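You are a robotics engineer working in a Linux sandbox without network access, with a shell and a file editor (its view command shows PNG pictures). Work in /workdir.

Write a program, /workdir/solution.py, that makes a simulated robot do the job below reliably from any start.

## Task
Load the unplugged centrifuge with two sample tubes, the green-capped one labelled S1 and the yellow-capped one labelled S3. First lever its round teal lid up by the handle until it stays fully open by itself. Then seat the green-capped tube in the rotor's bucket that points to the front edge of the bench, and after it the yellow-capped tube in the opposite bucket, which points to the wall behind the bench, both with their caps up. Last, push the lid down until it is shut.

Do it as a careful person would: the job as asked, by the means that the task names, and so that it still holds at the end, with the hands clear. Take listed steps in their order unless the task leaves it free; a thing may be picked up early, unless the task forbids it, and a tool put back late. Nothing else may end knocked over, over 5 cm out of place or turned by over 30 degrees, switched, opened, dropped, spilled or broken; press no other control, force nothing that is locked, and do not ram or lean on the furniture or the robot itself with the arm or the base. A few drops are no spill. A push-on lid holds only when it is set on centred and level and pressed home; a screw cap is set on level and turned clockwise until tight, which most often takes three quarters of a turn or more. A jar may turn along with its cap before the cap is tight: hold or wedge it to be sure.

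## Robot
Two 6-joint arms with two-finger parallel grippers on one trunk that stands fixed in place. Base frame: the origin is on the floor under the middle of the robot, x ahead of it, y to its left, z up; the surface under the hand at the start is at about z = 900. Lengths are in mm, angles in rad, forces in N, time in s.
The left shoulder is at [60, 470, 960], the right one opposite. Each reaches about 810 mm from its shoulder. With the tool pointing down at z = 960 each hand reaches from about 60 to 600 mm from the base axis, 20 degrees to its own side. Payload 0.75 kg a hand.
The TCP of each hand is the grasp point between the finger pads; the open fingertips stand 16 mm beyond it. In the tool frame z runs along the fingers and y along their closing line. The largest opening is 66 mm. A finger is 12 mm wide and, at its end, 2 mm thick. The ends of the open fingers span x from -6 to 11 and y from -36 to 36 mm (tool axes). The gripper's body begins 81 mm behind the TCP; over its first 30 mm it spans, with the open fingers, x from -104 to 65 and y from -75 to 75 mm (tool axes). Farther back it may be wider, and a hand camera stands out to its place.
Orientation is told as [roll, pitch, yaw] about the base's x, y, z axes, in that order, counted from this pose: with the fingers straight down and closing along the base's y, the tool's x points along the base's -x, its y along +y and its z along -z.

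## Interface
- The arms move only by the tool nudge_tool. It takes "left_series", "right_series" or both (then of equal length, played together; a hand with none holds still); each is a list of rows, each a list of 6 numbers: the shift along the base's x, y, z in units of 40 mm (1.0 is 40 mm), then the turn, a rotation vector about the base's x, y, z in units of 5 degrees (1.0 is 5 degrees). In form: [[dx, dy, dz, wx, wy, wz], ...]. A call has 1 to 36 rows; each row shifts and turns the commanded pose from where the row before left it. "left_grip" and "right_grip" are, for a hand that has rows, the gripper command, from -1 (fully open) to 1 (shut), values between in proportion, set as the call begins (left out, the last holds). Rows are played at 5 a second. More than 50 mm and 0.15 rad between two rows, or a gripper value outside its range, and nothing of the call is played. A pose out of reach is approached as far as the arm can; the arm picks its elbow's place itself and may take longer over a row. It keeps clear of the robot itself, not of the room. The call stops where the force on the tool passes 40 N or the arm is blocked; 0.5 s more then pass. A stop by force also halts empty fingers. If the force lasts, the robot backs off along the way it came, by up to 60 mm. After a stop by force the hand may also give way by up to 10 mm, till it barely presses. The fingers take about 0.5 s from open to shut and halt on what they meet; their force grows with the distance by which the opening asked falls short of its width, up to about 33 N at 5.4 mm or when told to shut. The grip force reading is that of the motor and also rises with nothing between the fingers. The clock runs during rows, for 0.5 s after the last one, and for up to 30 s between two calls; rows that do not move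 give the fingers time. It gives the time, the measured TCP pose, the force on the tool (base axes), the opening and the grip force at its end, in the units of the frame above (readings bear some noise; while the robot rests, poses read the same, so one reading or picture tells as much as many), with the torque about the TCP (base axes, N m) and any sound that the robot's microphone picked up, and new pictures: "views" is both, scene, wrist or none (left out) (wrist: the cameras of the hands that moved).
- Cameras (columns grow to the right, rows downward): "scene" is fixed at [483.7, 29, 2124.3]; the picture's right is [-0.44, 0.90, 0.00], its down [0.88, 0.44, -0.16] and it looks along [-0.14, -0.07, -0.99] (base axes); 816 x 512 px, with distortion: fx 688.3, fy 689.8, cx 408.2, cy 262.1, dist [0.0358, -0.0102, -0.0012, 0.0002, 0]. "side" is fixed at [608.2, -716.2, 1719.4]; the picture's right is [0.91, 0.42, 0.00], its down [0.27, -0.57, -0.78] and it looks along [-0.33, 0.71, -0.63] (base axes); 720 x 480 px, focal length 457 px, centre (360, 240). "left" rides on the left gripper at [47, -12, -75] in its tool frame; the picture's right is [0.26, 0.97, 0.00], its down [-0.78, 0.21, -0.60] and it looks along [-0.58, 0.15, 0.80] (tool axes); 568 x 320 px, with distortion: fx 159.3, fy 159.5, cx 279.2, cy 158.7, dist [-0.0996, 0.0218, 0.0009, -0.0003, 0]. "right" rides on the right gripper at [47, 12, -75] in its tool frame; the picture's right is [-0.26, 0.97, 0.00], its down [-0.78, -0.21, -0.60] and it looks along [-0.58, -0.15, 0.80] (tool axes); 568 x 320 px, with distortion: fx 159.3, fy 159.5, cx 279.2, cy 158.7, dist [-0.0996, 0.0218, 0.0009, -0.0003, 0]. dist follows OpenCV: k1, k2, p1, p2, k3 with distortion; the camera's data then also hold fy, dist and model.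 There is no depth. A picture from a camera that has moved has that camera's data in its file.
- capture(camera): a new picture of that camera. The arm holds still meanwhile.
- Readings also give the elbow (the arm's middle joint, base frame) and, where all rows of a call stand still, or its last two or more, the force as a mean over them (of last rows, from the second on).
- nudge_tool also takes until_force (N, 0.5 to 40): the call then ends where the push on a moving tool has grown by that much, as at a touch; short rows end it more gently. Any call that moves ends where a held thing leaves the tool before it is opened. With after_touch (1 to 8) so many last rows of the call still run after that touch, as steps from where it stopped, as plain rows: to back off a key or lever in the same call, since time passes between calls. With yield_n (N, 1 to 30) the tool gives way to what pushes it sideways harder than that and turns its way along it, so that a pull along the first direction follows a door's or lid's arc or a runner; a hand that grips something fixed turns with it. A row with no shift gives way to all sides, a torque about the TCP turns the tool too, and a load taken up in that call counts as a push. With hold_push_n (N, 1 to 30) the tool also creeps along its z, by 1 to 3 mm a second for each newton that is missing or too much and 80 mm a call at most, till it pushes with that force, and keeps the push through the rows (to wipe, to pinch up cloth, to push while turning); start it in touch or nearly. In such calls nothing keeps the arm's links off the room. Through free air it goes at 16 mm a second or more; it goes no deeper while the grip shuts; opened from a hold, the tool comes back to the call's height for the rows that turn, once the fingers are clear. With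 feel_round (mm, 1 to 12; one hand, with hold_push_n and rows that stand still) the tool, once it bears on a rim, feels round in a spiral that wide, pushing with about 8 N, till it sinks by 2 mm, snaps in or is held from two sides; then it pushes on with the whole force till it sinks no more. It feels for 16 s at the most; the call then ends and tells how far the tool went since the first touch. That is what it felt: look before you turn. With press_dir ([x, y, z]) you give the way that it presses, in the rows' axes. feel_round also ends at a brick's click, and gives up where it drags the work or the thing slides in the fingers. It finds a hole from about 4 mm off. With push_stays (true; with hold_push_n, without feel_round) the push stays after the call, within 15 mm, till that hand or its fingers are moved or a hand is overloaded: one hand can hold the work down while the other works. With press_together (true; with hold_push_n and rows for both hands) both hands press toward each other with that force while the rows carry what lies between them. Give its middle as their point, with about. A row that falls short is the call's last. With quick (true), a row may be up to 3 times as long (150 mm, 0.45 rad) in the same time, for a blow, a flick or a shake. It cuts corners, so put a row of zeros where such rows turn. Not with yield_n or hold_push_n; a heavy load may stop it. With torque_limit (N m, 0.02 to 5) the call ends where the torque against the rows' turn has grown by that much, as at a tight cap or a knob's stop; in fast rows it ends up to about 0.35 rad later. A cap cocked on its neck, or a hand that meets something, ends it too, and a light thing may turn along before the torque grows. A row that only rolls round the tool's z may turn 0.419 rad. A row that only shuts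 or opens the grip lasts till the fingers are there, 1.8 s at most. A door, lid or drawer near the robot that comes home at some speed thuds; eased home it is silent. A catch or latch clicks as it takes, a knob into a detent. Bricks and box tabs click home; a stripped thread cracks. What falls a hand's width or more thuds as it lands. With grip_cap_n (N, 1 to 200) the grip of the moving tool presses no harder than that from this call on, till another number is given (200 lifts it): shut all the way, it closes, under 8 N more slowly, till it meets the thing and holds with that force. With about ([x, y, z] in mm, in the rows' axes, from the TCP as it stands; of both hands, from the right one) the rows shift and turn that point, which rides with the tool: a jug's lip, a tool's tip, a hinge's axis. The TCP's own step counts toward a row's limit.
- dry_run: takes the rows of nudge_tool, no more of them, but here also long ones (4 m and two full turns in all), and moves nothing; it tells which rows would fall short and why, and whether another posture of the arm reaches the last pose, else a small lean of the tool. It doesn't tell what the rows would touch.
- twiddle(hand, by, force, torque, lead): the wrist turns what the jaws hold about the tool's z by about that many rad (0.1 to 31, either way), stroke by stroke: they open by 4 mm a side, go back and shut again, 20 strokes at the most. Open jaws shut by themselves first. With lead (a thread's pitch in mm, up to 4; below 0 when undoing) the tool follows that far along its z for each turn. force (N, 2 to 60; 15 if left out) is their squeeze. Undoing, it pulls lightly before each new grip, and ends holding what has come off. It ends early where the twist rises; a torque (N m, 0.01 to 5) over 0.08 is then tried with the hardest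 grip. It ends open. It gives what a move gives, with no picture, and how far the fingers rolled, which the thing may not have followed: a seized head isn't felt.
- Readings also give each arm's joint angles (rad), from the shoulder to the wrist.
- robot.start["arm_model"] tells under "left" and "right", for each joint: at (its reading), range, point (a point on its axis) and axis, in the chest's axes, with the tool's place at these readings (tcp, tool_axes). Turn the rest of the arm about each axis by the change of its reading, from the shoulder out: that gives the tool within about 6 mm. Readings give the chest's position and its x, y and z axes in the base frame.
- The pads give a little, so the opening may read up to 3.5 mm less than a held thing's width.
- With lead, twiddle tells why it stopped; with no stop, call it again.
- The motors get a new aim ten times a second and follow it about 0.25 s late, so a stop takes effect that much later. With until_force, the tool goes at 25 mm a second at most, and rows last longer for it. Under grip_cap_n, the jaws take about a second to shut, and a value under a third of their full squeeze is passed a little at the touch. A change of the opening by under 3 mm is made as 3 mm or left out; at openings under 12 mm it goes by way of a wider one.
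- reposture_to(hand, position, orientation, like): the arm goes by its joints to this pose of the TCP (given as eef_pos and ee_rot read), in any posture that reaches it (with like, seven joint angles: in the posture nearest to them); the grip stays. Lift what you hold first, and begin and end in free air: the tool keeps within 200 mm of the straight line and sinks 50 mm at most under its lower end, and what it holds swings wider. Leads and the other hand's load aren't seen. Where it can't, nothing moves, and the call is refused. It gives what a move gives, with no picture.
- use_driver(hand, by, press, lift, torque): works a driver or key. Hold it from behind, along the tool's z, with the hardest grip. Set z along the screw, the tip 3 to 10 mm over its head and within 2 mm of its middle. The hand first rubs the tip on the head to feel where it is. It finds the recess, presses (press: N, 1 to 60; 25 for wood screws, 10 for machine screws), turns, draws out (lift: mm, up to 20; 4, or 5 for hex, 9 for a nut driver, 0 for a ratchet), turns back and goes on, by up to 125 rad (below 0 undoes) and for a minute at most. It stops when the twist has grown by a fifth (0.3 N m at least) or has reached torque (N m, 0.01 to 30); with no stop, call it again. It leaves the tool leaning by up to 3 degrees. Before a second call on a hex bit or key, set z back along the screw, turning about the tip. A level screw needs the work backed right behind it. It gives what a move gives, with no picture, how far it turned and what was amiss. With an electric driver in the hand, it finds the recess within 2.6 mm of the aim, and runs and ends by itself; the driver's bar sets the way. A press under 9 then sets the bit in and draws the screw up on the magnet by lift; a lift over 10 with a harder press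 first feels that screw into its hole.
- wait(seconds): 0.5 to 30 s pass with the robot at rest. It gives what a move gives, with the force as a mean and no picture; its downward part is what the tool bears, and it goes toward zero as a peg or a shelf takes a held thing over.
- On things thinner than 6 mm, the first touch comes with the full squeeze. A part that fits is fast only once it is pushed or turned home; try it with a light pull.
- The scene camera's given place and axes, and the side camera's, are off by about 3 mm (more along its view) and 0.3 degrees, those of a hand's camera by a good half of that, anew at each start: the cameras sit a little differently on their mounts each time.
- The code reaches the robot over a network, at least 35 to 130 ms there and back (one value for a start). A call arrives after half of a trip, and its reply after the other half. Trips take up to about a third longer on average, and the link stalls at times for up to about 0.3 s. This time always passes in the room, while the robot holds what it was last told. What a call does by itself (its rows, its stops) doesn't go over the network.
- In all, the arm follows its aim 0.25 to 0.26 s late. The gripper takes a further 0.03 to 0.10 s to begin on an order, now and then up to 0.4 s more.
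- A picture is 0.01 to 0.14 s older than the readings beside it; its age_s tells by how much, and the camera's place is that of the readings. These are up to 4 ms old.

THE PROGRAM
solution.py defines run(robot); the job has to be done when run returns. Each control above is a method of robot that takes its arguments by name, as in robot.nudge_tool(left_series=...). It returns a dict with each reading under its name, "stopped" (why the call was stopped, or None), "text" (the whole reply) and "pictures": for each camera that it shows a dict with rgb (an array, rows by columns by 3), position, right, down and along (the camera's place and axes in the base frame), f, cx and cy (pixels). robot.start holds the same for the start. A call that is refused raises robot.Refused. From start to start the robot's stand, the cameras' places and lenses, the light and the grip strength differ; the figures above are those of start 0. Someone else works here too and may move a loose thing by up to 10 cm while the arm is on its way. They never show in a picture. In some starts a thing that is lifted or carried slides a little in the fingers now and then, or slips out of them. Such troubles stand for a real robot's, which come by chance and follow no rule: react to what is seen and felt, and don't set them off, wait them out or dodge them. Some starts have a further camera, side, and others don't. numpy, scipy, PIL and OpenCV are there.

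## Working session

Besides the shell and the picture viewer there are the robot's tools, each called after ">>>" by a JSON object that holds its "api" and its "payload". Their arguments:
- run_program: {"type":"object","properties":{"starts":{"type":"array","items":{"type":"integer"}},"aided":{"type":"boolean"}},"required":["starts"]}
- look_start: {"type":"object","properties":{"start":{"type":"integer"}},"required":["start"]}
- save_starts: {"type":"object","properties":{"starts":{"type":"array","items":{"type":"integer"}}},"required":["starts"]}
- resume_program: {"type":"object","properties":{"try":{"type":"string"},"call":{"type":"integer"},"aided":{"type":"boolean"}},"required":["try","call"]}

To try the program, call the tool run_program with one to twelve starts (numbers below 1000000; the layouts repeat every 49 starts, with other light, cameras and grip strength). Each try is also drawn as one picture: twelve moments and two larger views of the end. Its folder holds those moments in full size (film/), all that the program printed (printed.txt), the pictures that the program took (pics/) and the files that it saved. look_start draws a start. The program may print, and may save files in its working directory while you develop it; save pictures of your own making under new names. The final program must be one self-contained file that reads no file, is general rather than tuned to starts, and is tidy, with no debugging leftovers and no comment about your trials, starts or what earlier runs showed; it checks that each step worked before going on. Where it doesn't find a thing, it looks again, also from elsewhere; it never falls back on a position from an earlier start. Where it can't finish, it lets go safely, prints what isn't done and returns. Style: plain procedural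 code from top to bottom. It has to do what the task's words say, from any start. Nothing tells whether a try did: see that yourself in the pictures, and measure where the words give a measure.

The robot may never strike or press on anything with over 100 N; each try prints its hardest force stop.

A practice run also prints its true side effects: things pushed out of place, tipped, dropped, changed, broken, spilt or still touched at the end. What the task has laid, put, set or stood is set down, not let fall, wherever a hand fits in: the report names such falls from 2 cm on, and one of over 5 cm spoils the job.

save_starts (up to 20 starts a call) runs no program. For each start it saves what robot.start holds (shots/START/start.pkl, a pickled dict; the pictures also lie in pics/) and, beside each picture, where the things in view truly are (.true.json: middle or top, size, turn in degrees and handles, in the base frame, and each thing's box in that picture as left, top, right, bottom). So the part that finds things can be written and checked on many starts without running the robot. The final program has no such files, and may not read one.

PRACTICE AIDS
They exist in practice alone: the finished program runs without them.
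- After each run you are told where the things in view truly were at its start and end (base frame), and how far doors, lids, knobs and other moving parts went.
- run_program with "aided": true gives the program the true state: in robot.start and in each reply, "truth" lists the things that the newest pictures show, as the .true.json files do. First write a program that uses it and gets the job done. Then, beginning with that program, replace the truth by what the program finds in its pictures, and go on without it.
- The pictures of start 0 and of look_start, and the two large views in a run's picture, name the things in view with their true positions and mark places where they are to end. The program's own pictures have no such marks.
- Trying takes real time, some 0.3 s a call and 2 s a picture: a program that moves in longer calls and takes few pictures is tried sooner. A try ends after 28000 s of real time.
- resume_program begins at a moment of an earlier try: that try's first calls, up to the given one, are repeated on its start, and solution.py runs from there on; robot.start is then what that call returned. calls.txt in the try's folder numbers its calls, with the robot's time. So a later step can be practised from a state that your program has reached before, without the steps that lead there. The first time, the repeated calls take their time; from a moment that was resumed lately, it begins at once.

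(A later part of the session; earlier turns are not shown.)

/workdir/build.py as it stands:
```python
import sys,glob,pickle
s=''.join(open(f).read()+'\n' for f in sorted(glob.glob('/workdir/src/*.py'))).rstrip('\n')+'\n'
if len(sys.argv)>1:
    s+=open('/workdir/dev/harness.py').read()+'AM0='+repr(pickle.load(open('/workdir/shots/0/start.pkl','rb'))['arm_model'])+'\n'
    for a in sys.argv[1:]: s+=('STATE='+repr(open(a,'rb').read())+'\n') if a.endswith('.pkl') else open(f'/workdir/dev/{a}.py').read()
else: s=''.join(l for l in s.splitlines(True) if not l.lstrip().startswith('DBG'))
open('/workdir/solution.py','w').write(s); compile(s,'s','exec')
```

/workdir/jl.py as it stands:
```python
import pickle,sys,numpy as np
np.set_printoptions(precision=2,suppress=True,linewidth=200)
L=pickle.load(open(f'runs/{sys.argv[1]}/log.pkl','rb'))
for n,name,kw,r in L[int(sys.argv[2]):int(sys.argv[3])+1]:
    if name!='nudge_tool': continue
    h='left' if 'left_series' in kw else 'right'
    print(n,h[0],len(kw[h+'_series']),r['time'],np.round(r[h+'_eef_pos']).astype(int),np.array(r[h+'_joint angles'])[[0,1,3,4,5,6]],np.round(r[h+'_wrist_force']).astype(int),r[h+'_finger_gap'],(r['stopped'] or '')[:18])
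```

>>> {"api": "run_program", "payload": {"starts": [2010,2028,2013,2015,2033,2038,2030,2021,2045,2016,2026,2018]}}

```text
start 2010: the program ran to its end; ended at 332 s after 174 calls; force stops 0; side effects: none; picture: runs/033_start2010/film.png
truly, at the start (base frame, mm): centrifuge lid middle [590.0, 101.0, 1063.0], turned to -0.0 degrees (shut 0.0, open 100.0); sample tube middle [572.0, -150.0, 938.0], turned -90.0 degrees; sample tube middle [572.0, -270.0, 938.0], turned -90.0 degrees; notebook cover middle [540.0, 550.0, 912.0], turned to -0.0 degrees (shut 0.0, open 175.0); notebook middle [540.0, 550.0, 905.0], turned -90.0 degrees; tube cap middle [543.0, -270.0, 938.0], turned -90.0 degrees; bench centrifuge cord middle [607.0, 378.0, 911.0]
truly, at the end (base frame, mm): centrifuge lid middle [590.0, 101.0, 1063.0], turned to -0.0 degrees (shut 0.0, open 100.0); sample tube middle [534.0, 101.0, 1012.0], turned -120.0 degrees; left centrifuge bucket top [535.0, 100.0, 980.0], turned 0.0 degrees; sample tube middle [645.0, 100.0, 1012.0], turned -121.0 degrees; notebook cover middle [540.0, 550.0, 912.0], turned to -0.0 degrees (shut 0.0, open 175.0); notebook middle [540.0, 550.0, 905.0], turned -90.0 degrees; bench centrifuge cord middle [607.0, 378.0, 911.0]
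truly, parts that move: centrifuge lid turns from 0 (shut) to 100 (open) degrees: -0 at the start, -0 to 100 on the way, -0 at the end; notebook cover turns from 0 (shut) to 175 (open) degrees: -0 at the start, -0 to -0 on the way, -0 at the end; centrifuge rotor turns from 0 (shut) to 360 (open) degrees: -0 at the start, -0.6 to -0 on the way, -0.1 at the end; centrifuge mains switch turns from -12 (shut) to 12 (open) degrees: -12 at the start, -12 to -12 on the way, -12 at the end; centrifuge start button slides from 0 (shut) to 3 (open) mm: -0 at the start, -0 to -0 on the way, -0 at the end; centrifuge stop button slides from 0 (shut) to 3 (open) mm: -0 at the start, -0 to -0 on the way, -0 at the end

start 2028: the program ran to its end; ended at 336 s after 180 calls; force stops 0; side effects: none; picture: runs/033_start2028/film.png
truly, at the start (base frame, mm): centrifuge lid middle [590.0, 101.0, 1063.0], turned to -0.0 degrees (shut 0.0, open 100.0); sample tube middle [572.0, -150.0, 938.0], turned -90.0 degrees; sample tube middle [572.0, -270.0, 938.0], turned -90.0 degrees; notebook cover middle [540.0, 550.0, 912.0], turned to -0.0 degrees (shut 0.0, open 175.0); notebook middle [540.0, 550.0, 905.0], turned -90.0 degrees; tube cap middle [543.0, -270.0, 938.0], turned -90.0 degrees; bench centrifuge cord middle [607.0, 378.0, 911.0]
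truly, at the end (base frame, mm): centrifuge lid middle [590.0, 101.0, 1063.0], turned to -0.0 degrees (shut 0.0, open 100.0); sample tube middle [535.0, 100.0, 1012.0], turned -123.0 degrees; left centrifuge bucket top [535.0, 100.0, 980.0], turned 0.0 degrees; sample tube middle [646.0, 99.0, 1012.0], turned -125.0 degrees; notebook cover middle [540.0, 550.0, 912.0], turned to -0.0 degrees (shut 0.0, open 175.0); notebook middle [540.0, 550.0, 905.0], turned -90.0 degrees; bench centrifuge cord middle [607.0, 378.0, 911.0]
truly, parts that move: centrifuge lid turns from 0 (shut) to 100 (open) degrees: -0 at the start, -0 to 100 on the way, -0 at the end; notebook cover turns from 0 (shut) to 175 (open) degrees: -0 at the start, -0 to -0 on the way, -0 at the end; centrifuge rotor turns from 0 (shut) to 360 (open) degrees: -0 at the start, -0.1 to 0.7 on the way, -0 at the end; centrifuge start button slides from 0 (shut) to 3 (open) mm: -0 at the start, -0 to -0 on the way, -0 at the end; centrifuge stop button slides from 0 (shut) to 3 (open) mm: -0 at the start, -0 to -0 on the way, -0 at the end; centrifuge mains switch turns from -12 (shut) to 12 (open) degrees: -12 at the start, -12 to -12 on the way, -12 at the end

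start 2013: the program ran to its end; ended at 326 s after 165 calls; force stops 0; side effects: none; picture: runs/033_start2013/film.png
truly, at the start (base frame, mm): centrifuge lid middle [440.0, 151.0, 1063.0], turned to -0.0 degrees (shut 0.0, open 100.0); sample tube middle [422.0, -100.0, 938.0], turned -90.0 degrees; sample tube middle [422.0, -220.0, 938.0], turned -90.0 degrees; notebook cover middle [390.0, 600.0, 912.0], turned to -0.0 degrees (shut 0.0, open 175.0); bench centrifuge cord middle [457.0, 428.0, 911.0]; notebook middle [390.0, 600.0, 905.0], turned -90.0 degrees; tube cap middle [393.0, -220.0, 938.0], turned -90.0 degrees; marker pen middle [550.0, 600.0, 909.0], turned -90.0 degrees; centrifuge rotor middle [440.0, 150.0, 994.0], turned to -0.0 degrees (shut 0.0, open 360.0); bench centrifuge middle [440.0, 152.0, 976.0], turned 0.0 degrees; gas manifold middle [622.0, -615.0, 994.0], turned -90.0 degrees; tube stand middle [440.0, -160.0, 915.0], turned -90.0 degrees; vial head middle [669.0, -583.0, 998.0], turned -90.0 degrees; vial head middle [661.0, -646.0, 1000.0], turned -90.0 degrees; tube cap middle [393.0, -100.0, 938.0], turned -90.0 degrees
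truly, at the end (base frame, mm): centrifuge lid middle [440.0, 151.0, 1063.0], turned to -0.0 degrees (shut 0.0, open 100.0); sample tube middle [385.0, 149.0, 1012.0], turned -109.0 degrees; sample tube middle [495.0, 151.0, 1012.0], turned -122.0 degrees; notebook cover middle [390.0, 600.0, 912.0], turned to -0.0 degrees (shut 0.0, open 175.0); bench centrifuge cord middle [457.0, 428.0, 911.0]; notebook middle [390.0, 600.0, 905.0], turned -90.0 degrees; tube cap middle [385.0, 149.0, 1042.0], turned -109.0 degrees; tube cap middle [495.0, 151.0, 1042.0], turned -122.0 degrees; centrifuge rotor middle [440.0, 150.0, 994.0], turned to 0.6 degrees (shut 0.0, open 360.0); marker pen middle [550.0, 600.0, 909.0], turned -90.0 degrees; gas manifold middle [622.0, -615.0, 994.0], turned -90.0 degrees; tube stand middle [440.0, -160.0, 915.0], turned -90.0 degrees; vial head middle [669.0, -583.0, 998.0], turned -90.0 degrees; bench centrifuge middle [440.0, 152.0, 976.0], turned 0.0 degrees; vial head middle [661.0, -646.0, 1000.0], turned -90.0 degrees
truly, parts that move: centrifuge lid turns from 0 (shut) to 100 (open) degrees: -0 at the start, -0 to 100 on the way, -0 at the end; notebook cover turns from 0 (shut) to 175 (open) degrees: -0 at the start, -0 to -0 on the way, -0 at the end; centrifuge rotor turns from 0 (shut) to 360 (open) degrees: -0 at the start, -0.1 to 0.6 on the way, 0.6 at the end; centrifuge start button slides from 0 (shut) to 3 (open) mm: -0 at the start, -0 to -0 on the way, -0 at the end; centrifuge stop button slides from 0 (shut) to 3 (open) mm: -0 at the start, -0 to -0 on the way, -0 at the end; centrifuge mains switch turns from -12 (shut) to 12 (open) degrees: -12 at the start, -12 to -12 on the way, -12 at the end; lid lock bolt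 slides from 0 (shut) to 20 (open) mm: -0 at the start, -0 to -0 on the way, -0 at the end

start 2015: the program ran to its end; ended at 312 s after 163 calls; force stops 0; side effects: none; picture: runs/033_start2015/film.png
truly, at the start (base frame, mm): centrifuge lid middle [440.0, 51.0, 1063.0], turned to -0.0 degrees (shut 0.0, open 100.0); sample tube middle [422.0, -200.0, 938.0], turned -90.0 degrees; sample tube middle [422.0, -320.0, 938.0], turned -90.0 degrees; notebook cover middle [390.0, 500.0, 912.0], turned to -0.0 degrees (shut 0.0, open 175.0); notebook middle [390.0, 500.0, 905.0], turned -90.0 degrees; tube cap middle [393.0, -320.0, 938.0], turned -90.0 degrees; bench centrifuge cord middle [457.0, 328.0, 911.0]; tube stand middle [440.0, -260.0, 915.0], turned -90.0 degrees; marker pen middle [550.0, 500.0, 909.0], turned -90.0 degrees; tube cap middle [393.0, -200.0, 938.0], turned -90.0 degrees
truly, at the end (base frame, mm): centrifuge lid middle [440.0, 51.0, 1063.0], turned to -0.0 degrees (shut 0.0, open 100.0); sample tube middle [385.0, 51.0, 1012.0], turned -110.0 degrees; sample tube middle [495.0, 50.0, 1012.0], turned -123.0 degrees; notebook cover middle [390.0, 500.0, 912.0], turned to -0.0 degrees (shut 0.0, open 175.0); notebook middle [390.0, 500.0, 905.0], turned -90.0 degrees; tube stand middle [440.0, -260.0, 915.0], turned -90.0 degrees; bench centrifuge cord middle [457.0, 328.0, 911.0]; marker pen middle [550.0, 500.0, 909.0], turned -90.0 degrees
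truly, parts that move: centrifuge lid turns from 0 (shut) to 100 (open) degrees: -0 at the start, -0 to 100 on the way, -0 at the end; notebook cover turns from 0 (shut) to 175 (open) degrees: -0 at the start, -0 to -0 on the way, -0 at the end; centrifuge rotor turns from 0 (shut) to 360 (open) degrees: -0 at the start, -0.9 to 0.5 on the way, -0.4 at the end; centrifuge start button slides from 0 (shut) to 3 (open) mm: -0 at the start, -0 to -0 on the way, -0 at the end; centrifuge stop button slides from 0 (shut) to 3 (open) mm: -0 at the start, -0 to -0 on the way, -0 at the end; centrifuge mains switch turns from -12 (shut) to 12 (open) degrees: -12 at the start, -12 to -12 on the way, -12 at the end; lid lock bolt slides from 0 (shut) to 20 (open) mm: -0 at the start, -0 to -0 on the way, -0 at the end

start 2033: the program ran to its end; ended at 326 s after 168 calls; force stops 8, the hardest at 40 N; side effects: none; picture: runs/033_start2033/film.png
truly, at the start (base frame, mm): centrifuge lid middle [540.0, 51.0, 1063.0], turned to -0.0 degrees (shut 0.0, open 100.0); sample tube middle [522.0, -200.0, 938.0], turned -90.0 degrees; sample tube middle [522.0, -320.0, 938.0], turned -90.0 degrees; notebook cover middle [490.0, 500.0, 912.0], turned to -0.0 degrees (shut 0.0, open 175.0); notebook middle [490.0, 500.0, 905.0], turned -90.0 degrees; tube cap middle [493.0, -320.0, 938.0], turned -90.0 degrees; bench centrifuge cord middle [557.0, 328.0, 911.0]; tube cap middle [493.0, -200.0, 938.0], turned -90.0 degrees; tube stand middle [540.0, -260.0, 915.0], turned -90.0 degrees; marker pen middle [650.0, 500.0, 909.0], turned -90.0 degrees
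truly, at the end (base frame, mm): centrifuge lid middle [540.0, 51.0, 1063.0], turned to -0.0 degrees (shut 0.0, open 100.0); sample tube middle [484.0, 51.0, 1012.0], turned -109.0 degrees; left centrifuge bucket top [485.0, 50.0, 980.0], turned 0.0 degrees; sample tube middle [595.0, 50.0, 1012.0], turned -121.0 degrees; notebook cover middle [490.0, 500.0, 912.0], turned to -0.0 degrees (shut 0.0, open 175.0); notebook middle [490.0, 500.0, 905.0], turned -90.0 degrees; tube stand middle [540.0, -260.0, 915.0], turned -90.0 degrees; bench centrifuge cord middle [557.0, 327.0, 911.0]
truly, parts that move: centrifuge lid turns from 0 (shut) to 100 (open) degrees: -0 at the start, -0 to 100 on the way, -0 at the end; notebook cover turns from 0 (shut) to 175 (open) degrees: -0 at the start, -0 to -0 on the way, -0 at the end; centrifuge rotor turns from 0 (shut) to 360 (open) degrees: -0 at the start, -0.8 to 0.3 on the way, -0.5 at the end; centrifuge mains switch turns from -12 (shut) to 12 (open) degrees: -12 at the start, -12 to -12 on the way, -12 at the end; centrifuge start button slides from 0 (shut) to 3 (open) mm: -0 at the start, -0 to -0 on the way, -0 at the end; centrifuge stop button slides from 0 (shut) to 3 (open) mm: -0 at the start, -0 to -0 on the way, -0 at the end

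start 2038: the program ran to its end; ended at 334 s after 171 calls; force stops 0; side effects: none; picture: runs/033_start2038/film.png
truly, at the start (base frame, mm): centrifuge lid middle [540.0, 51.0, 1063.0], turned to -0.0 degrees (shut 0.0, open 100.0); sample tube middle [522.0, -200.0, 938.0], turned -90.0 degrees; sample tube middle [522.0, -320.0, 938.0], turned -90.0 degrees; notebook cover middle [490.0, 500.0, 912.0], turned to -0.0 degrees (shut 0.0, open 175.0); notebook middle [490.0, 500.0, 905.0], turned -90.0 degrees; tube cap middle [493.0, -320.0, 938.0], turned -90.0 degrees; bench centrifuge cord middle [557.0, 328.0, 911.0]; tube cap middle [493.0, -200.0, 938.0], turned -90.0 degrees; tube stand middle [540.0, -260.0, 915.0], turned -90.0 degrees; marker pen middle [650.0, 500.0, 909.0], turned -90.0 degrees
truly, at the end (base frame, mm): centrifuge lid middle [540.0, 51.0, 1063.0], turned to -0.0 degrees (shut 0.0, open 100.0); sample tube middle [485.0, 50.0, 1012.0], turned -124.0 degrees; left centrifuge bucket top [485.0, 50.0, 980.0], turned 0.0 degrees; sample tube middle [595.0, 50.0, 1012.0], turned -123.0 degrees; notebook cover middle [490.0, 500.0, 912.0], turned to -0.0 degrees (shut 0.0, open 175.0); notebook middle [490.0, 500.0, 905.0], turned -90.0 degrees; tube stand middle [540.0, -260.0, 915.0], turned -90.0 degrees; bench centrifuge cord middle [557.0, 328.0, 911.0]
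truly, parts that move: centrifuge lid turns from 0 (shut) to 100 (open) degrees: -0 at the start, -0 to 100 on the way, -0 at the end; notebook cover turns from 0 (shut) to 175 (open) degrees: -0 at the start, -0 to -0 on the way, -0 at the end; centrifuge rotor turns from 0 (shut) to 360 (open) degrees: -0 at the start, -0 to 1 on the way, 0.2 at the end; centrifuge start button slides from 0 (shut) to 3 (open) mm: -0 at the start, -0 to -0 on the way, -0 at the end; centrifuge stop button slides from 0 (shut) to 3 (open) mm: -0 at the start, -0 to -0 on the way, -0 at the end; centrifuge mains switch turns from -12 (shut) to 12 (open) degrees: -12 at the start, -12 to -12 on the way, -12 at the end; lid lock bolt slides from 0 (shut) to 20 (open) mm: -0 at the start, -0 to -0 on the way, -0 at the end

start 2030: the program ran to its end; ended at 333 s after 171 calls; force stops 0; side effects: none; picture: runs/033_start2030/film.png
truly, at the start (base frame, mm): centrifuge lid middle [440.0, 151.0, 1063.0], turned to -0.0 degrees (shut 0.0, open 100.0); sample tube middle [422.0, -100.0, 938.0], turned -90.0 degrees; sample tube middle [422.0, -220.0, 938.0], turned -90.0 degrees; notebook cover middle [390.0, 600.0, 912.0], turned to -0.0 degrees (shut 0.0, open 175.0); bench centrifuge cord middle [457.0, 428.0, 911.0]; notebook middle [390.0, 600.0, 905.0], turned -90.0 degrees; tube cap middle [393.0, -220.0, 938.0], turned -90.0 degrees; marker pen middle [550.0, 600.0, 909.0], turned -90.0 degrees; centrifuge rotor middle [440.0, 150.0, 994.0], turned to -0.0 degrees (shut 0.0, open 360.0); bench centrifuge middle [440.0, 152.0, 976.0], turned 0.0 degrees; gas manifold middle [622.0, -615.0, 994.0], turned -90.0 degrees; tube stand middle [440.0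, -160.0, 915.0], turned -90.0 degrees; vial head middle [669.0, -583.0, 998.0], turned -90.0 degrees; vial head middle [661.0, -646.0, 1000.0], turned -90.0 degrees; tube cap middle [393.0, -100.0, 938.0], turned -90.0 degrees
truly, at the end (base frame, mm): centrifuge lid middle [440.0, 151.0, 1063.0], turned to -0.0 degrees (shut 0.0, open 100.0); sample tube middle [384.0, 150.0, 1012.0], turned -106.0 degrees; sample tube middle [495.0, 150.0, 1012.0], turned -108.0 degrees; notebook cover middle [390.0, 600.0, 912.0], turned to -0.0 degrees (shut 0.0, open 175.0); bench centrifuge cord middle [457.0, 428.0, 911.0]; notebook middle [390.0, 600.0, 905.0], turned -90.0 degrees; tube cap middle [384.0, 150.0, 1042.0], turned -106.0 degrees; tube cap middle [495.0, 150.0, 1042.0], turned -108.0 degrees; gas manifold middle [622.0, -615.0, 994.0], turned -90.0 degrees; centrifuge rotor middle [440.0, 150.0, 994.0], turned to -0.4 degrees (shut 0.0, open 360.0); marker pen middle [550.0, 600.0, 909.0], turned -90.0 degrees; tube stand middle [440.0, -160.0, 915.0], turned -90.0 degrees; vial head middle [669.0, -583.0, 998.0], turned -90.0 degrees; bench centrifuge middle [440.0, 152.0, 976.0], turned 0.0 degrees; vial head middle [661.0, -646.0, 1000.0], turned -90.0 degrees
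truly, parts that move: centrifuge lid turns from 0 (shut) to 100 (open) degrees: -0 at the start, -0 to 100 on the way, -0 at the end; notebook cover turns from 0 (shut) to 175 (open) degrees: -0 at the start, -0 to -0 on the way, -0 at the end; centrifuge rotor turns from 0 (shut) to 360 (open) degrees: -0 at the start, -0.6 to -0 on the way, -0.4 at the end; centrifuge start button slides from 0 (shut) to 3 (open) mm: -0 at the start, -0 to -0 on the way, -0 at the end; centrifuge stop button slides from 0 (shut) to 3 (open) mm: -0 at the start, -0 to -0 on the way, -0 at the end; centrifuge mains switch turns from -12 (shut) to 12 (open) degrees: -12 at the start, -12 to -12 on the way, -12 at the end; lid lock bolt slides from 0 (shut) to 20 (open) mm: -0 at the start, -0 to -0 on the way, -0 at the end

start 2021: the program ran to its end; ended at 323 s after 174 calls; force stops 0; side effects: none; picture: runs/033_start2021/film.png
truly, at the start (base frame, mm): centrifuge lid middle [440.0, 51.0, 1063.0], turned to -0.0 degrees (shut 0.0, open 100.0); sample tube middle [422.0, -200.0, 938.0], turned -90.0 degrees; left centrifuge bucket top [385.0, 50.0, 980.0], turned 0.0 degrees; sample tube middle [422.0, -320.0, 938.0], turned -90.0 degrees; notebook cover middle [390.0, 500.0, 912.0], turned to -0.0 degrees (shut 0.0, open 175.0); notebook middle [390.0, 500.0, 905.0], turned -90.0 degrees; tube cap middle [393.0, -320.0, 938.0], turned -90.0 degrees; bench centrifuge cord middle [457.0, 328.0, 911.0]; tube stand middle [440.0, -260.0, 915.0], turned -90.0 degrees; marker pen middle [550.0, 500.0, 909.0], turned -90.0 degrees; tube cap middle [393.0, -200.0, 938.0], turned -90.0 degrees
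truly, at the end (base frame, mm): centrifuge lid middle [440.0, 51.0, 1063.0], turned to -0.0 degrees (shut 0.0, open 100.0); sample tube middle [385.0, 52.0, 1012.0], turned -122.0 degrees; left centrifuge bucket top [385.0, 51.0, 980.0], turned -1.0 degrees; sample tube middle [495.0, 50.0, 1012.0], turned -122.0 degrees; notebook cover middle [390.0, 500.0, 912.0], turned to -0.0 degrees (shut 0.0, open 175.0); notebook middle [390.0, 500.0, 905.0], turned -90.0 degrees; tube stand middle [440.0, -260.0, 915.0], turned -90.0 degrees; bench centrifuge cord middle [457.0, 328.0, 911.0]; marker pen middle [550.0, 500.0, 909.0], turned -90.0 degrees
truly, parts that move: centrifuge lid turns from 0 (shut) to 100 (open) degrees: -0 at the start, -0 to 100 on the way, -0 at the end; notebook cover turns from 0 (shut) to 175 (open) degrees: -0 at the start, -0 to -0 on the way, -0 at the end; centrifuge rotor turns from 0 (shut) to 360 (open) degrees: -0 at the start, -1.3 to -0 on the way, -1.3 at the end; centrifuge start button slides from 0 (shut) to 3 (open) mm: -0 at the start, -0 to -0 on the way, -0 at the end; centrifuge stop button slides from 0 (shut) to 3 (open) mm: -0 at the start, -0 to -0 on the way, -0 at the end; centrifuge mains switch turns from -12 (shut) to 12 (open) degrees: -12 at the start, -12 to -12 on the way, -12 at the end; lid lock bolt slides from 0 (shut) to 20 (open) mm: -0 at the start, -0 to -0 on the way, -0 at the end

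start 2045: the program ran to its end; ended at 323 s after 163 calls; force stops 0; side effects: none; picture: runs/033_start2045/film.png
truly, at the start (base frame, mm): centrifuge lid middle [540.0, 51.0, 1063.0], turned to -0.0 degrees (shut 0.0, open 100.0); sample tube middle [522.0, -200.0, 938.0], turned -90.0 degrees; sample tube middle [522.0, -320.0, 938.0], turned -90.0 degrees; notebook cover middle [490.0, 500.0, 912.0], turned to -0.0 degrees (shut 0.0, open 175.0); notebook middle [490.0, 500.0, 905.0], turned -90.0 degrees; tube cap middle [493.0, -320.0, 938.0], turned -90.0 degrees; bench centrifuge cord middle [557.0, 328.0, 911.0]; tube cap middle [493.0, -200.0, 938.0], turned -90.0 degrees; tube stand middle [540.0, -260.0, 915.0], turned -90.0 degrees; marker pen middle [650.0, 500.0, 909.0], turned -90.0 degrees
truly, at the end (base frame, mm): centrifuge lid middle [540.0, 51.0, 1063.0], turned to -0.0 degrees (shut 0.0, open 100.0); sample tube middle [485.0, 49.0, 1012.0], turned -109.0 degrees; left centrifuge bucket top [485.0, 48.0, 980.0], turned 2.0 degrees; sample tube middle [596.0, 53.0, 1012.0], turned -122.0 degrees; notebook cover middle [490.0, 500.0, 912.0], turned to -0.0 degrees (shut 0.0, open 175.0); notebook middle [490.0, 500.0, 905.0], turned -90.0 degrees; tube stand middle [540.0, -260.0, 915.0], turned -90.0 degrees; bench centrifuge cord middle [557.0, 328.0, 911.0]
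truly, parts that move: centrifuge lid turns from 0 (shut) to 100 (open) degrees: -0 at the start, -0 to 100 on the way, -0 at the end; notebook cover turns from 0 (shut) to 175 (open) degrees: -0 at the start, -0 to -0 on the way, -0 at the end; centrifuge rotor turns from 0 (shut) to 360 (open) degrees: -0 at the start, -0.1 to 2.3 on the way, 2.3 at the end; centrifuge start button slides from 0 (shut) to 3 (open) mm: -0 at the start, -0 to -0 on the way, -0 at the end; centrifuge stop button slides from 0 (shut) to 3 (open) mm: -0 at the start, -0 to -0 on the way, -0 at the end; centrifuge mains switch turns from -12 (shut) to 12 (open) degrees: -12 at the start, -12 to -12 on the way, -12 at the end; lid lock bolt slides from 0 (shut) to 20 (open) mm: -0 at the start, -0 to -0 on the way, -0 at the end

start 2016: the program ran to its end; ended at 338 s after 168 calls; force stops 0; side effects: none; picture: runs/033_start2016/film.png
truly, at the start (base frame, mm): centrifuge lid middle [440.0, 151.0, 1063.0], turned to -0.0 degrees (shut 0.0, open 100.0); sample tube middle [422.0, -100.0, 938.0], turned -90.0 degrees; sample tube middle [422.0, -220.0, 938.0], turned -90.0 degrees; notebook cover middle [390.0, 600.0, 912.0], turned to -0.0 degrees (shut 0.0, open 175.0); bench centrifuge cord middle [457.0, 428.0, 911.0]; notebook middle [390.0, 600.0, 905.0], turned -90.0 degrees; tube cap middle [393.0, -220.0, 938.0], turned -90.0 degrees; marker pen middle [550.0, 600.0, 909.0], turned -90.0 degrees; centrifuge rotor middle [440.0, 150.0, 994.0], turned to -0.0 degrees (shut 0.0, open 360.0); bench centrifuge middle [440.0, 152.0, 976.0], turned 0.0 degrees; gas manifold middle [622.0, -615.0, 994.0], turned -90.0 degrees; tube stand middle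 [440.0, -160.0, 915.0], turned -90.0 degrees; vial head middle [669.0, -583.0, 998.0], turned -90.0 degrees; vial head middle [661.0, -646.0, 1000.0], turned -90.0 degrees; tube cap middle [393.0, -100.0, 938.0], turned -90.0 degrees
truly, at the end (base frame, mm): centrifuge lid middle [440.0, 151.0, 1063.0], turned to -0.0 degrees (shut 0.0, open 100.0); sample tube middle [384.0, 149.0, 1012.0], turned -111.0 degrees; left centrifuge bucket top [385.0, 149.0, 980.0], turned 1.0 degrees; sample tube middle [495.0, 151.0, 1012.0], turned -124.0 degrees; bench centrifuge cord middle [457.0, 428.0, 911.0]; notebook cover middle [390.0, 600.0, 912.0], turned to -0.0 degrees (shut 0.0, open 175.0); notebook middle [390.0, 600.0, 905.0], turned -90.0 degrees; tube cap middle [384.0, 149.0, 1042.0], turned -111.0 degrees; tube cap middle [495.0, 151.0, 1042.0], turned -124.0 degrees; centrifuge rotor middle [440.0, 150.0, 994.0], turned to 0.6 degrees (shut 0.0, open 360.0); marker pen middle [550.0, 600.0, 909.0], turned -90.0 degrees; gas manifold middle [622.0, -615.0, 994.0], turned -90.0 degrees; tube stand middle [440.0, -160.0, 915.0], turned -90.0 degrees; bench centrifuge middle [440.0, 152.0, 976.0], turned 0.0 degrees; vial head middle [669.0, -583.0, 998.0], turned -90.0 degrees
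truly, parts that move: centrifuge lid turns from 0 (shut) to 100 (open) degrees: -0 at the start, -0 to 99.6 on the way, -0 at the end; notebook cover turns from 0 (shut) to 175 (open) degrees: -0 at the start, -0 to -0 on the way, -0 at the end; centrifuge rotor turns from 0 (shut) to 360 (open) degrees: -0 at the start, -0 to 2.8 on the way, 0.6 at the end; centrifuge start button slides from 0 (shut) to 3 (open) mm: -0 at the start, -0 to -0 on the way, -0 at the end; centrifuge stop button slides from 0 (shut) to 3 (open) mm: -0 at the start, -0 to -0 on the way, -0 at the end; centrifuge mains switch turns from -12 (shut) to 12 (open) degrees: -12 at the start, -12 to -12 on the way, -12 at the end

start 2026: the program ran to its end; ended at 315 s after 163 calls; force stops 0; side effects: none; picture: runs/033_start2026/film.png
truly, at the start (base frame, mm): centrifuge lid middle [540.0, 51.0, 1063.0], turned to -0.0 degrees (shut 0.0, open 100.0); sample tube middle [522.0, -200.0, 938.0], turned -90.0 degrees; left centrifuge bucket top [485.0, 50.0, 980.0], turned 0.0 degrees; sample tube middle [522.0, -320.0, 938.0], turned -90.0 degrees; notebook cover middle [490.0, 500.0, 912.0], turned to -0.0 degrees (shut 0.0, open 175.0); notebook middle [490.0, 500.0, 905.0], turned -90.0 degrees; tube cap middle [493.0, -320.0, 938.0], turned -90.0 degrees; bench centrifuge cord middle [557.0, 328.0, 911.0]; tube cap middle [493.0, -200.0, 938.0], turned -90.0 degrees; tube stand middle [540.0, -260.0, 915.0], turned -90.0 degrees; marker pen middle [650.0, 500.0, 909.0], turned -90.0 degrees
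truly, at the end (base frame, mm): centrifuge lid middle [540.0, 51.0, 1063.0], turned to -0.0 degrees (shut 0.0, open 100.0); sample tube middle [485.0, 50.0, 1012.0], turned -124.0 degrees; left centrifuge bucket top [485.0, 51.0, 980.0], turned -1.0 degrees; sample tube middle [595.0, 50.0, 1012.0], turned -111.0 degrees; notebook cover middle [490.0, 500.0, 912.0], turned to -0.0 degrees (shut 0.0, open 175.0); notebook middle [490.0, 500.0, 905.0], turned -90.0 degrees; tube stand middle [540.0, -260.0, 915.0], turned -90.0 degrees; bench centrifuge cord middle [557.0, 328.0, 911.0]
truly, parts that move: centrifuge lid turns from 0 (shut) to 100 (open) degrees: -0 at the start, -0 to 100 on the way, -0 at the end; notebook cover turns from 0 (shut) to 175 (open) degrees: -0 at the start, -0 to -0 on the way, -0 at the end; centrifuge rotor turns from 0 (shut) to 360 (open) degrees: -0 at the start, -0.8 to -0 on the way, -0.8 at the end; centrifuge start button slides from 0 (shut) to 3 (open) mm: -0 at the start, -0 to -0 on the way, -0 at the end; centrifuge stop button slides from 0 (shut) to 3 (open) mm: -0 at the start, -0 to -0 on the way, -0 at the end; centrifuge mains switch turns from -12 (shut) to 12 (open) degrees: -12 at the start, -12 to -12 on the way, -12 at the end; lid lock bolt slides from 0 (shut) to 20 (open) mm: -0 at the start, -0 to -0 on the way, -0 at the end

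start 2018: the program ran to its end; ended at 321 s after 173 calls; force stops 0; side effects: none; picture: runs/033_start2018/film.png
truly, at the start (base frame, mm): centrifuge lid middle [440.0, 51.0, 1063.0], turned to -0.0 degrees (shut 0.0, open 100.0); sample tube middle [422.0, -200.0, 938.0], turned -90.0 degrees; left centrifuge bucket top [385.0, 50.0, 980.0], turned 0.0 degrees; sample tube middle [422.0, -320.0, 938.0], turned -90.0 degrees; notebook cover middle [390.0, 500.0, 912.0], turned to -0.0 degrees (shut 0.0, open 175.0); notebook middle [390.0, 500.0, 905.0], turned -90.0 degrees; tube cap middle [393.0, -320.0, 938.0], turned -90.0 degrees; bench centrifuge cord middle [457.0, 328.0, 911.0]; tube stand middle [440.0, -260.0, 915.0], turned -90.0 degrees; marker pen middle [550.0, 500.0, 909.0], turned -90.0 degrees; tube cap middle [393.0, -200.0, 938.0], turned -90.0 degrees
truly, at the end (base frame, mm): centrifuge lid middle [440.0, 51.0, 1063.0], turned to -0.0 degrees (shut 0.0, open 100.0); sample tube middle [385.0, 52.0, 1012.0], turned -109.0 degrees; sample tube middle [496.0, 49.0, 1012.0], turned -122.0 degrees; notebook cover middle [390.0, 500.0, 912.0], turned to -0.0 degrees (shut 0.0, open 175.0); notebook middle [390.0, 500.0, 905.0], turned -90.0 degrees; tube stand middle [440.0, -260.0, 915.0], turned -90.0 degrees; bench centrifuge cord middle [457.0, 328.0, 911.0]; marker pen middle [550.0, 500.0, 909.0], turned -90.0 degrees
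truly, parts that move: centrifuge lid turns from 0 (shut) to 100 (open) degrees: -0 at the start, -0 to 100 on the way, -0 at the end; notebook cover turns from 0 (shut) to 175 (open) degrees: -0 at the start, -0 to -0 on the way, -0 at the end; centrifuge rotor turns from 0 (shut) to 360 (open) degrees: -0 at the start, -1.7 to -0 on the way, -1.5 at the end; centrifuge stop button slides from 0 (shut) to 3 (open) mm: -0 at the start, -0 to -0 on the way, -0 at the end; centrifuge mains switch turns from -12 (shut) to 12 (open) degrees: -12 at the start, -12 to -12 on the way, -12 at the end; centrifuge start button slides from 0 (shut) to 3 (open) mm: -0 at the start, -0 to -0 on the way, -0 at the end; lid lock bolt slides from 0 (shut) to 20 (open) mm: -0 at the start, -0 to -0 on the way, -0 at the end
```

```bash
cd /workdir && python ins.py 033 | cut -c1-250; for d in runs/033_*; do grep -h -E "^(Done|Not done|Stopped)" $d/printed.txt; done | sort | uniq -c
```

```text
2010 |G mm mm mm .. . -6 -16 -31 S0.5 |Y mm m . -8 -18 -30 HOLDl@151(0.64 3.7mm -12d) S0.7 |S
2013 |G mm mm m . -7 -21 -28 S0.5 |Y mm mm . -7 -21 -30 S0.7 |S
2015 |G mm m . <0.1,1.2,0.7> . -10 -23 -30 S0.5 |Y mm m . <0.9,1.0,-2.1> -17 -29 S0.7 |S
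2016 |G mm m .. . <2.8,-1.3,0.8> . -6 -20 -29 S0.6 |Y mm mm m . -7 -20 -31 S0.7 |S
2018 |G mm mm mm m . -7 -21 -26 -31 S0.5 |Y HOLDr@118(0.65 2.9mm -6d) mm mm . <-0.6,-0.7,-3.3> -19 -29 S0.7 |S
2021 |G HOLDr@49(0.59 0.9mm -4d) mm mm . -8 -22 -28 S0.5 |Y mm mm m .. . -9 -21 -26 -31 S0.7 |S
2026 |G mm m . -10 -21 -27 S0.5 |Y mm m .. -7 -15 -26 -31 S0.7 |S
2028 |G mm HOLDr@57(0.52 3.2mm -3d) m HOLDr@60(0.52 2.5mm 5d) m HOLDr@63(0.54 2.5mm -5d) mm m . <0.6,0.0,-1.7> . -11 -26 -26 S0.5 |Y mm mm . -9 -16 -29 HOLDl@157(0.76 4.0mm -8d) S0.6 |S
2030 |G mm mm . -9 -20 -30 S0.5 |Y mm mm m . -9 -20 -29 S0.7 |S
2033 !13 !14 !15 !16 !19 !21 !23 |G mm m . -6 -17 -31 S0.5 |Y mm mm HOLDl@129(0.59 2.6mm 0d) !131 .. -11 -23 -24 S0.6 |S
2038 |G mm m .. <1.2,0.8,0.8> . -11 -20 -31 S0.5 |Y mm m .. . -8 -19 -28 HOLDl@149(0.55 2.0mm -11d) S0.7 |S
2045 |G mm m .. -10 -19 -30 S0.5 |Y mm mm . <-0.9,-0.1,-2.7> -15 -24 -30 HOLDl@140(0.61 2.1mm -13d) S0.7 |S
     12 Done: both tubes are seated and the lid is shut.
```

View /workdir/runs/033_start2033/film.png

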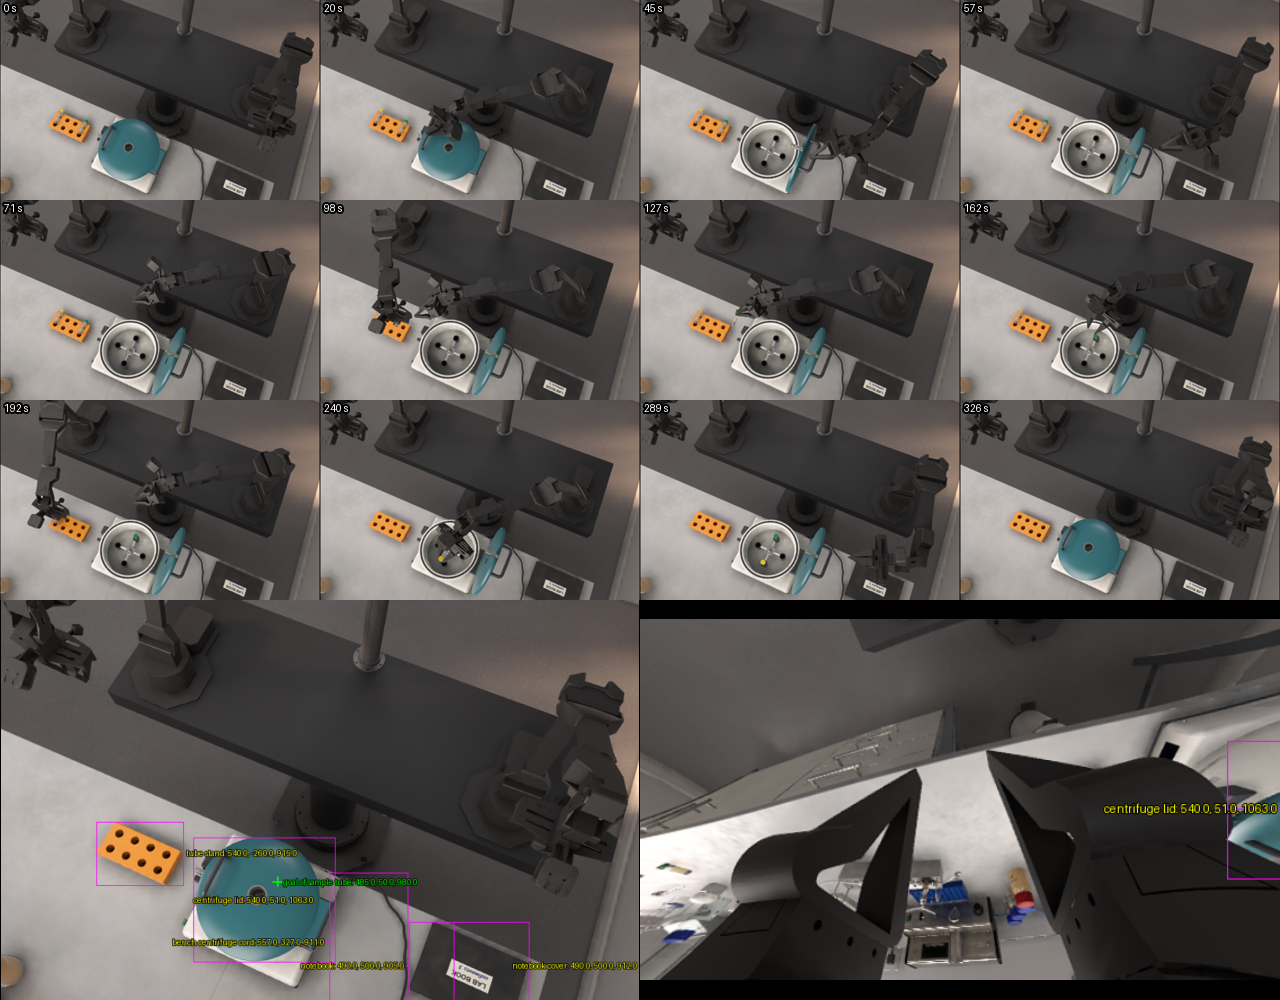

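```bash
cd /workdir && python jl.py 033_start2033 2 32; python jl.py 033_start2033 126 136; grep -h "aim" runs/033_start2033/printed.txt | head -16 | cut -c1-60
```

```text
2 l 6 3.3 [ 300  470 1158] [ 0.   -0.34  1.59  0.    1.9   0.  ] [ 0 -1 -1] 65.9 
3 l 23 8.5 [ 454   12 1180] [ 0.94  0.29  1.09 -0.34  0.78  1.39] [-11  18 -10] 65.9 
5 l 5 12.1 [ 499    2 1127] [ 0.87  0.43  1.04 -0.27  0.72  1.38] [-13  14  -5] 65.9 
7 l 6 14.5 [ 500    1 1128] [ 0.87  0.44  1.03 -0.27  0.72  1.38] [-15  17 -10] 28.1 
8 l 6 16.3 [ 529  -22 1095] [ 0.85  0.59  0.87 -0.24  0.71  1.34] [-18  21  -8] 28.1 
9 l 3 17.6 [ 532  -23 1099] [ 0.85  0.6   0.86 -0.25  0.71  1.34] [-19  22 -10] 28.1 
10 l 6 20.3 [ 533  -22 1097] [ 0.85  0.61  0.85 -0.25  0.71  1.33] [-8  8  1] 9.7 
11 l 5 21.9 [ 534  -22 1104] [ 0.85  0.61  0.83 -0.25  0.73  1.33] [ -9  -1 -13] 9.7 
12 l 4 23.3 [ 533  -21 1107] [ 0.85  0.61  0.82 -0.23  0.74  1.31] [  9 -22  -4] 9.7 
13 l 7 24.4 [ 534  -20 1108] [ 0.84  0.6   0.83 -0.22  0.73  1.32] [-18  21 -14] 9.7 stopped in row 3 (
14 l 5 25.5 [ 535  -18 1117] [ 0.84  0.6   0.8  -0.22  0.75  1.31] [ 10 -12   8] 9.7 stopped in row 3 (
15 l 7 26.9 [ 538  -18 1116] [ 0.84  0.59  0.83 -0.21  0.71  1.32] [-14  17 -13] 9.7 stopped in row 4 (
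16 l 7 29.0 [ 541   -8 1146] [ 0.81  0.55  0.84 -0.18  0.67  1.31] [-14  17 -13] 9.7 stopped in row 7 (
17 l 14 32.5 [ 549   39 1214] [0.71 0.36 1.06 0.1  0.41 1.24] [ 23 -25   8] 9.4 
18 l 25 38.2 [ 546  118 1269] [0.55 0.16 1.3  0.97 0.3  0.59] [ 21 -16   0] 9.4 
19 l 32 44.7 [ 542  235 1286] [ 0.27 -0.02  1.54  1.61  0.52  0.08] [-3  5 -1] 7.6 stopped in row 30 
21 l 6 47.6 [ 541  258 1281] [ 0.21 -0.04  1.6   1.72  0.58 -0.01] [-12   8  -9] 7.6 stopped in row 5 (
23 l 4 50.3 [ 539  271 1278] [ 0.17 -0.05  1.64  1.77  0.62 -0.06] [-13   6  -9] 7.6 stopped in row 4 (
25 l 2 52.7 [ 539  269 1278] [ 0.18 -0.05  1.63  1.74  0.61 -0.04] [ -7   4 -16] 7.6 
26 l 6 54.7 [ 536  266 1287] [ 0.18 -0.05  1.62  1.77  0.62 -0.05] [-1  0 -6] 32.4 
27 l 8 56.9 [ 481  309 1297] [ 0.06 -0.25  1.81  1.78  0.76 -0.06] [15 -4  6] 32.4 
29 l 19 64.2 [ 428  433 1406] [ 0.05 -0.18  0.86  0.1   1.37 -0.02] [-12   3 -25] 32.4 
30 l 12 67.2 [ 277  172 1409] [ 0.91 -0.18  0.86  0.07  1.37 -0.01] [ 9 -8 22] 32.4 
31 l 12 70.2 [ 394   25 1192] [ 0.92  0.06  1.45  0.08  0.5  -0.83] [ 1 -3  8] 32.4 
32 r 2 71.2 [ 301 -470 1161] [-0.   -0.34  1.58  0.    1.9  -0.  ] [ -2   1 -11] 65.9 
126 r 18 229.9 [ 303 -461 1165] [ 0.01 -0.35  1.57  0.03  1.88  0.07] [12  2  9] 39.6 
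127 l 4 231.3 [ 480  -88 1166] [ 0.91  0.73  0.45  0.07  0.87 -0.81] [-19  27 -14] 18.0 
128 l 14 234.7 [ 484   55 1158] [ 0.89  0.46  0.78 -0.38  1.24  0.56] [ -2   3 -10] 18.0 
130 l 8 239.5 [ 594   63 1109] [ 0.73  0.7   0.58 -0.32  1.04  0.46] [-25  21 -11] 18.0 
131 l 5 241.7 [ 597   62 1084] [ 0.73  0.68  0.7  -0.34  0.95  0.5 ] [ 6 -4  3] 18.0 stopped in row 5 (
133 l 4 245.3 [ 598   62 1075] [ 0.73  0.68  0.73 -0.36  0.93  0.53] [ 14 -13   8] 18.0 
135 l 4 249.4 [ 600   63 1075] [ 0.73  0.68  0.74 -0.37  0.92  0.54] [-4  4 -3] 18.0 
[11] aim 2.9 lid 2.1 l t 21.9 [ 524.1  -42.7 1112.4] F [ -9.
[12] aim 5.7 lid 2.9 l t 23.3 [ 524.1  -41.9 1115.5] F [  9.
[13] aim 3.2 lid 3.2 l t 24.4 [ 524.9  -41.5 1116.7] F [-18.
[14] aim 5.5 lid 5.5 l t 25.5 [ 526.1  -39.4 1125.5] F [ 10.
[15] aim 5.4 lid 5.4 l t 26.9 [ 528.5  -39.5 1125. ] F [-14.
[16] aim 13.4 lid 13.4 l t 29.0 [ 532.   -28.6 1154.6] F [-1
[17] aim 26.9 lid 34.5 l t 32.5 [ 540.    19.3 1222.2] F [ 2
[18] aim 53.7 lid 59.0 l t 38.2 [ 541.6  101.  1274.6] F [ 2
[20] aim 88.4 lid 89.7 l t 44.7 [ 541.2  218.1 1287. ] F [-3
[22] aim 94.4 lid 96.5 l t 47.6 [ 541.1  241.4 1281.5] F [-1
[24] aim 97.4 lid 99.8 l t 50.3 [ 539.4  253.4 1277.7] F [-1
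[158] aim 66.3 lid 69.5 l t 299.8 [ 523.2  135.4 1254.8] F [
[159] aim 26.2 lid 30.9 l t 306.4 [ 521.8   32.9 1176. ] F [
[160] aim 9.7 lid 15.1 l t 310.0 [ 520.6    9.5 1130.7] F [-
[161] aim 6.9 lid 11.6 l t 311.6 [ 520.6    6.6 1120. ] F [-
[162] aim 4.0 lid 9.3 l t 313.2 [ 519.6    4.4 1113.2] F [-1
```

```bash
cd /workdir && grep -h "heard" runs/033_*/printed.txt | sed 's/.*t=[0-9.]*//' | sort | uniq -c; grep -h -E "aim|heard|seen lid" runs/033_start2015/printed.txt | tail -12 | cut -c1-90; python build.py; wc solution.py; python -m pyflakes solution.py 2>&1 | head; awk 'length>120' solution.py; python - <<'EOF'
import ast,re
s=open('/workdir/solution.py').read();t=ast.parse(s)
names=[n.name for n in t.body if isinstance(n,ast.FunctionDef)]+[x.id for n in t.body if isinstance(n,ast.Assign) for tt in n.targets for x in ast.walk(tt) if isinstance(x,ast.Name)]
used=[n.id for n in ast.walk(t) if isinstance(n,ast.Name) and isinstance(n.ctx,ast.Load)]
print([n for n in names if n not in used],[n for n in set(names) if names.count(n)>1])
for f in ast.walk(t):
    if isinstance(f,ast.FunctionDef):
        u=[n.id for n in ast.walk(f) if isinstance(n,ast.Name) and isinstance(n.ctx,ast.Load)]
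        st=[n.id for n in ast.walk(f) if isinstance(n,ast.Name) and isinstance(n.ctx,ast.Store)]+[a.arg for a in f.args.args]
        x=[v for v in set(st) if v not in u and v!='_'];sh=[v for v in set(st) if v in names]
        if x or sh: print(f.name,'unused',x,'shadow',sh)
EOF
```

```text
     12   ['heard: click']
[15] aim 80.2 lid 78.9 l t 38.2 [ 428.1  190.4 1284. ] F [  6. -14.   3.] gap 9.9 q [0.49,
[17] aim 96.7 lid 95.8 l t 42.0 [ 427.3  251.6 1273.1] F [ 11. -10.   2.] gap 9.9 q [0.27,
[19] aim 99.6 lid 99.2 l t 44.6 [ 427.2  264.7 1268.5] F [ 15. -10.   2.] gap 9.9 q [0.22,
[21] aim 100.4 lid 99.6 l t 46.9 [ 426.8  266.3 1268. ] F [ 17. -15.   6.] gap 9.9 q [0.22
[155] aim 65.2 lid 66.5 l t 289.7 [ 430.9  139.2 1241.2] F [-8. 10. -6.] gap 0.0 q [0.54, 
[156] aim 25.1 lid 25.5 l t 296.2 [ 429.2   36.7 1159.6] F [-10.  13.  -7.] gap 0.0 q [0.8
[157] aim 9.7 lid 10.2 l t 299.4 [ 429.8   16.2 1115.5] F [-9. 14. -7.] gap 0.0 q [0.92, 0
  [158] t=301.0  ['heard: click']
[158] aim 6.9 lid 7.2 l t 301.0 [ 430.3   14.2 1106.2] F [-8. 12. -4.] gap 0.0 q [0.92, 0.
[159] aim 4.0 lid 4.9 l t 302.5 [ 430.4   12.5 1099.1] F [-1.  3.  2.] gap 0.0 q [0.93, 0.
[160] aim 1.1 lid 4.6 l t 304.1 [ 428.3   10.7 1098.5] F [-4.  6.  4.] gap 0.0 q [0.94, 0.
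[163] seen lid 1.2 l t 311.7 [ 297.3  468.8 1214.9] F [ 5. -1.  3.] gap 0.0 q [0.04, -0.29
 1470  8101 66604 solution.py
python3.13: No module named pyflakes
['run'] []
```

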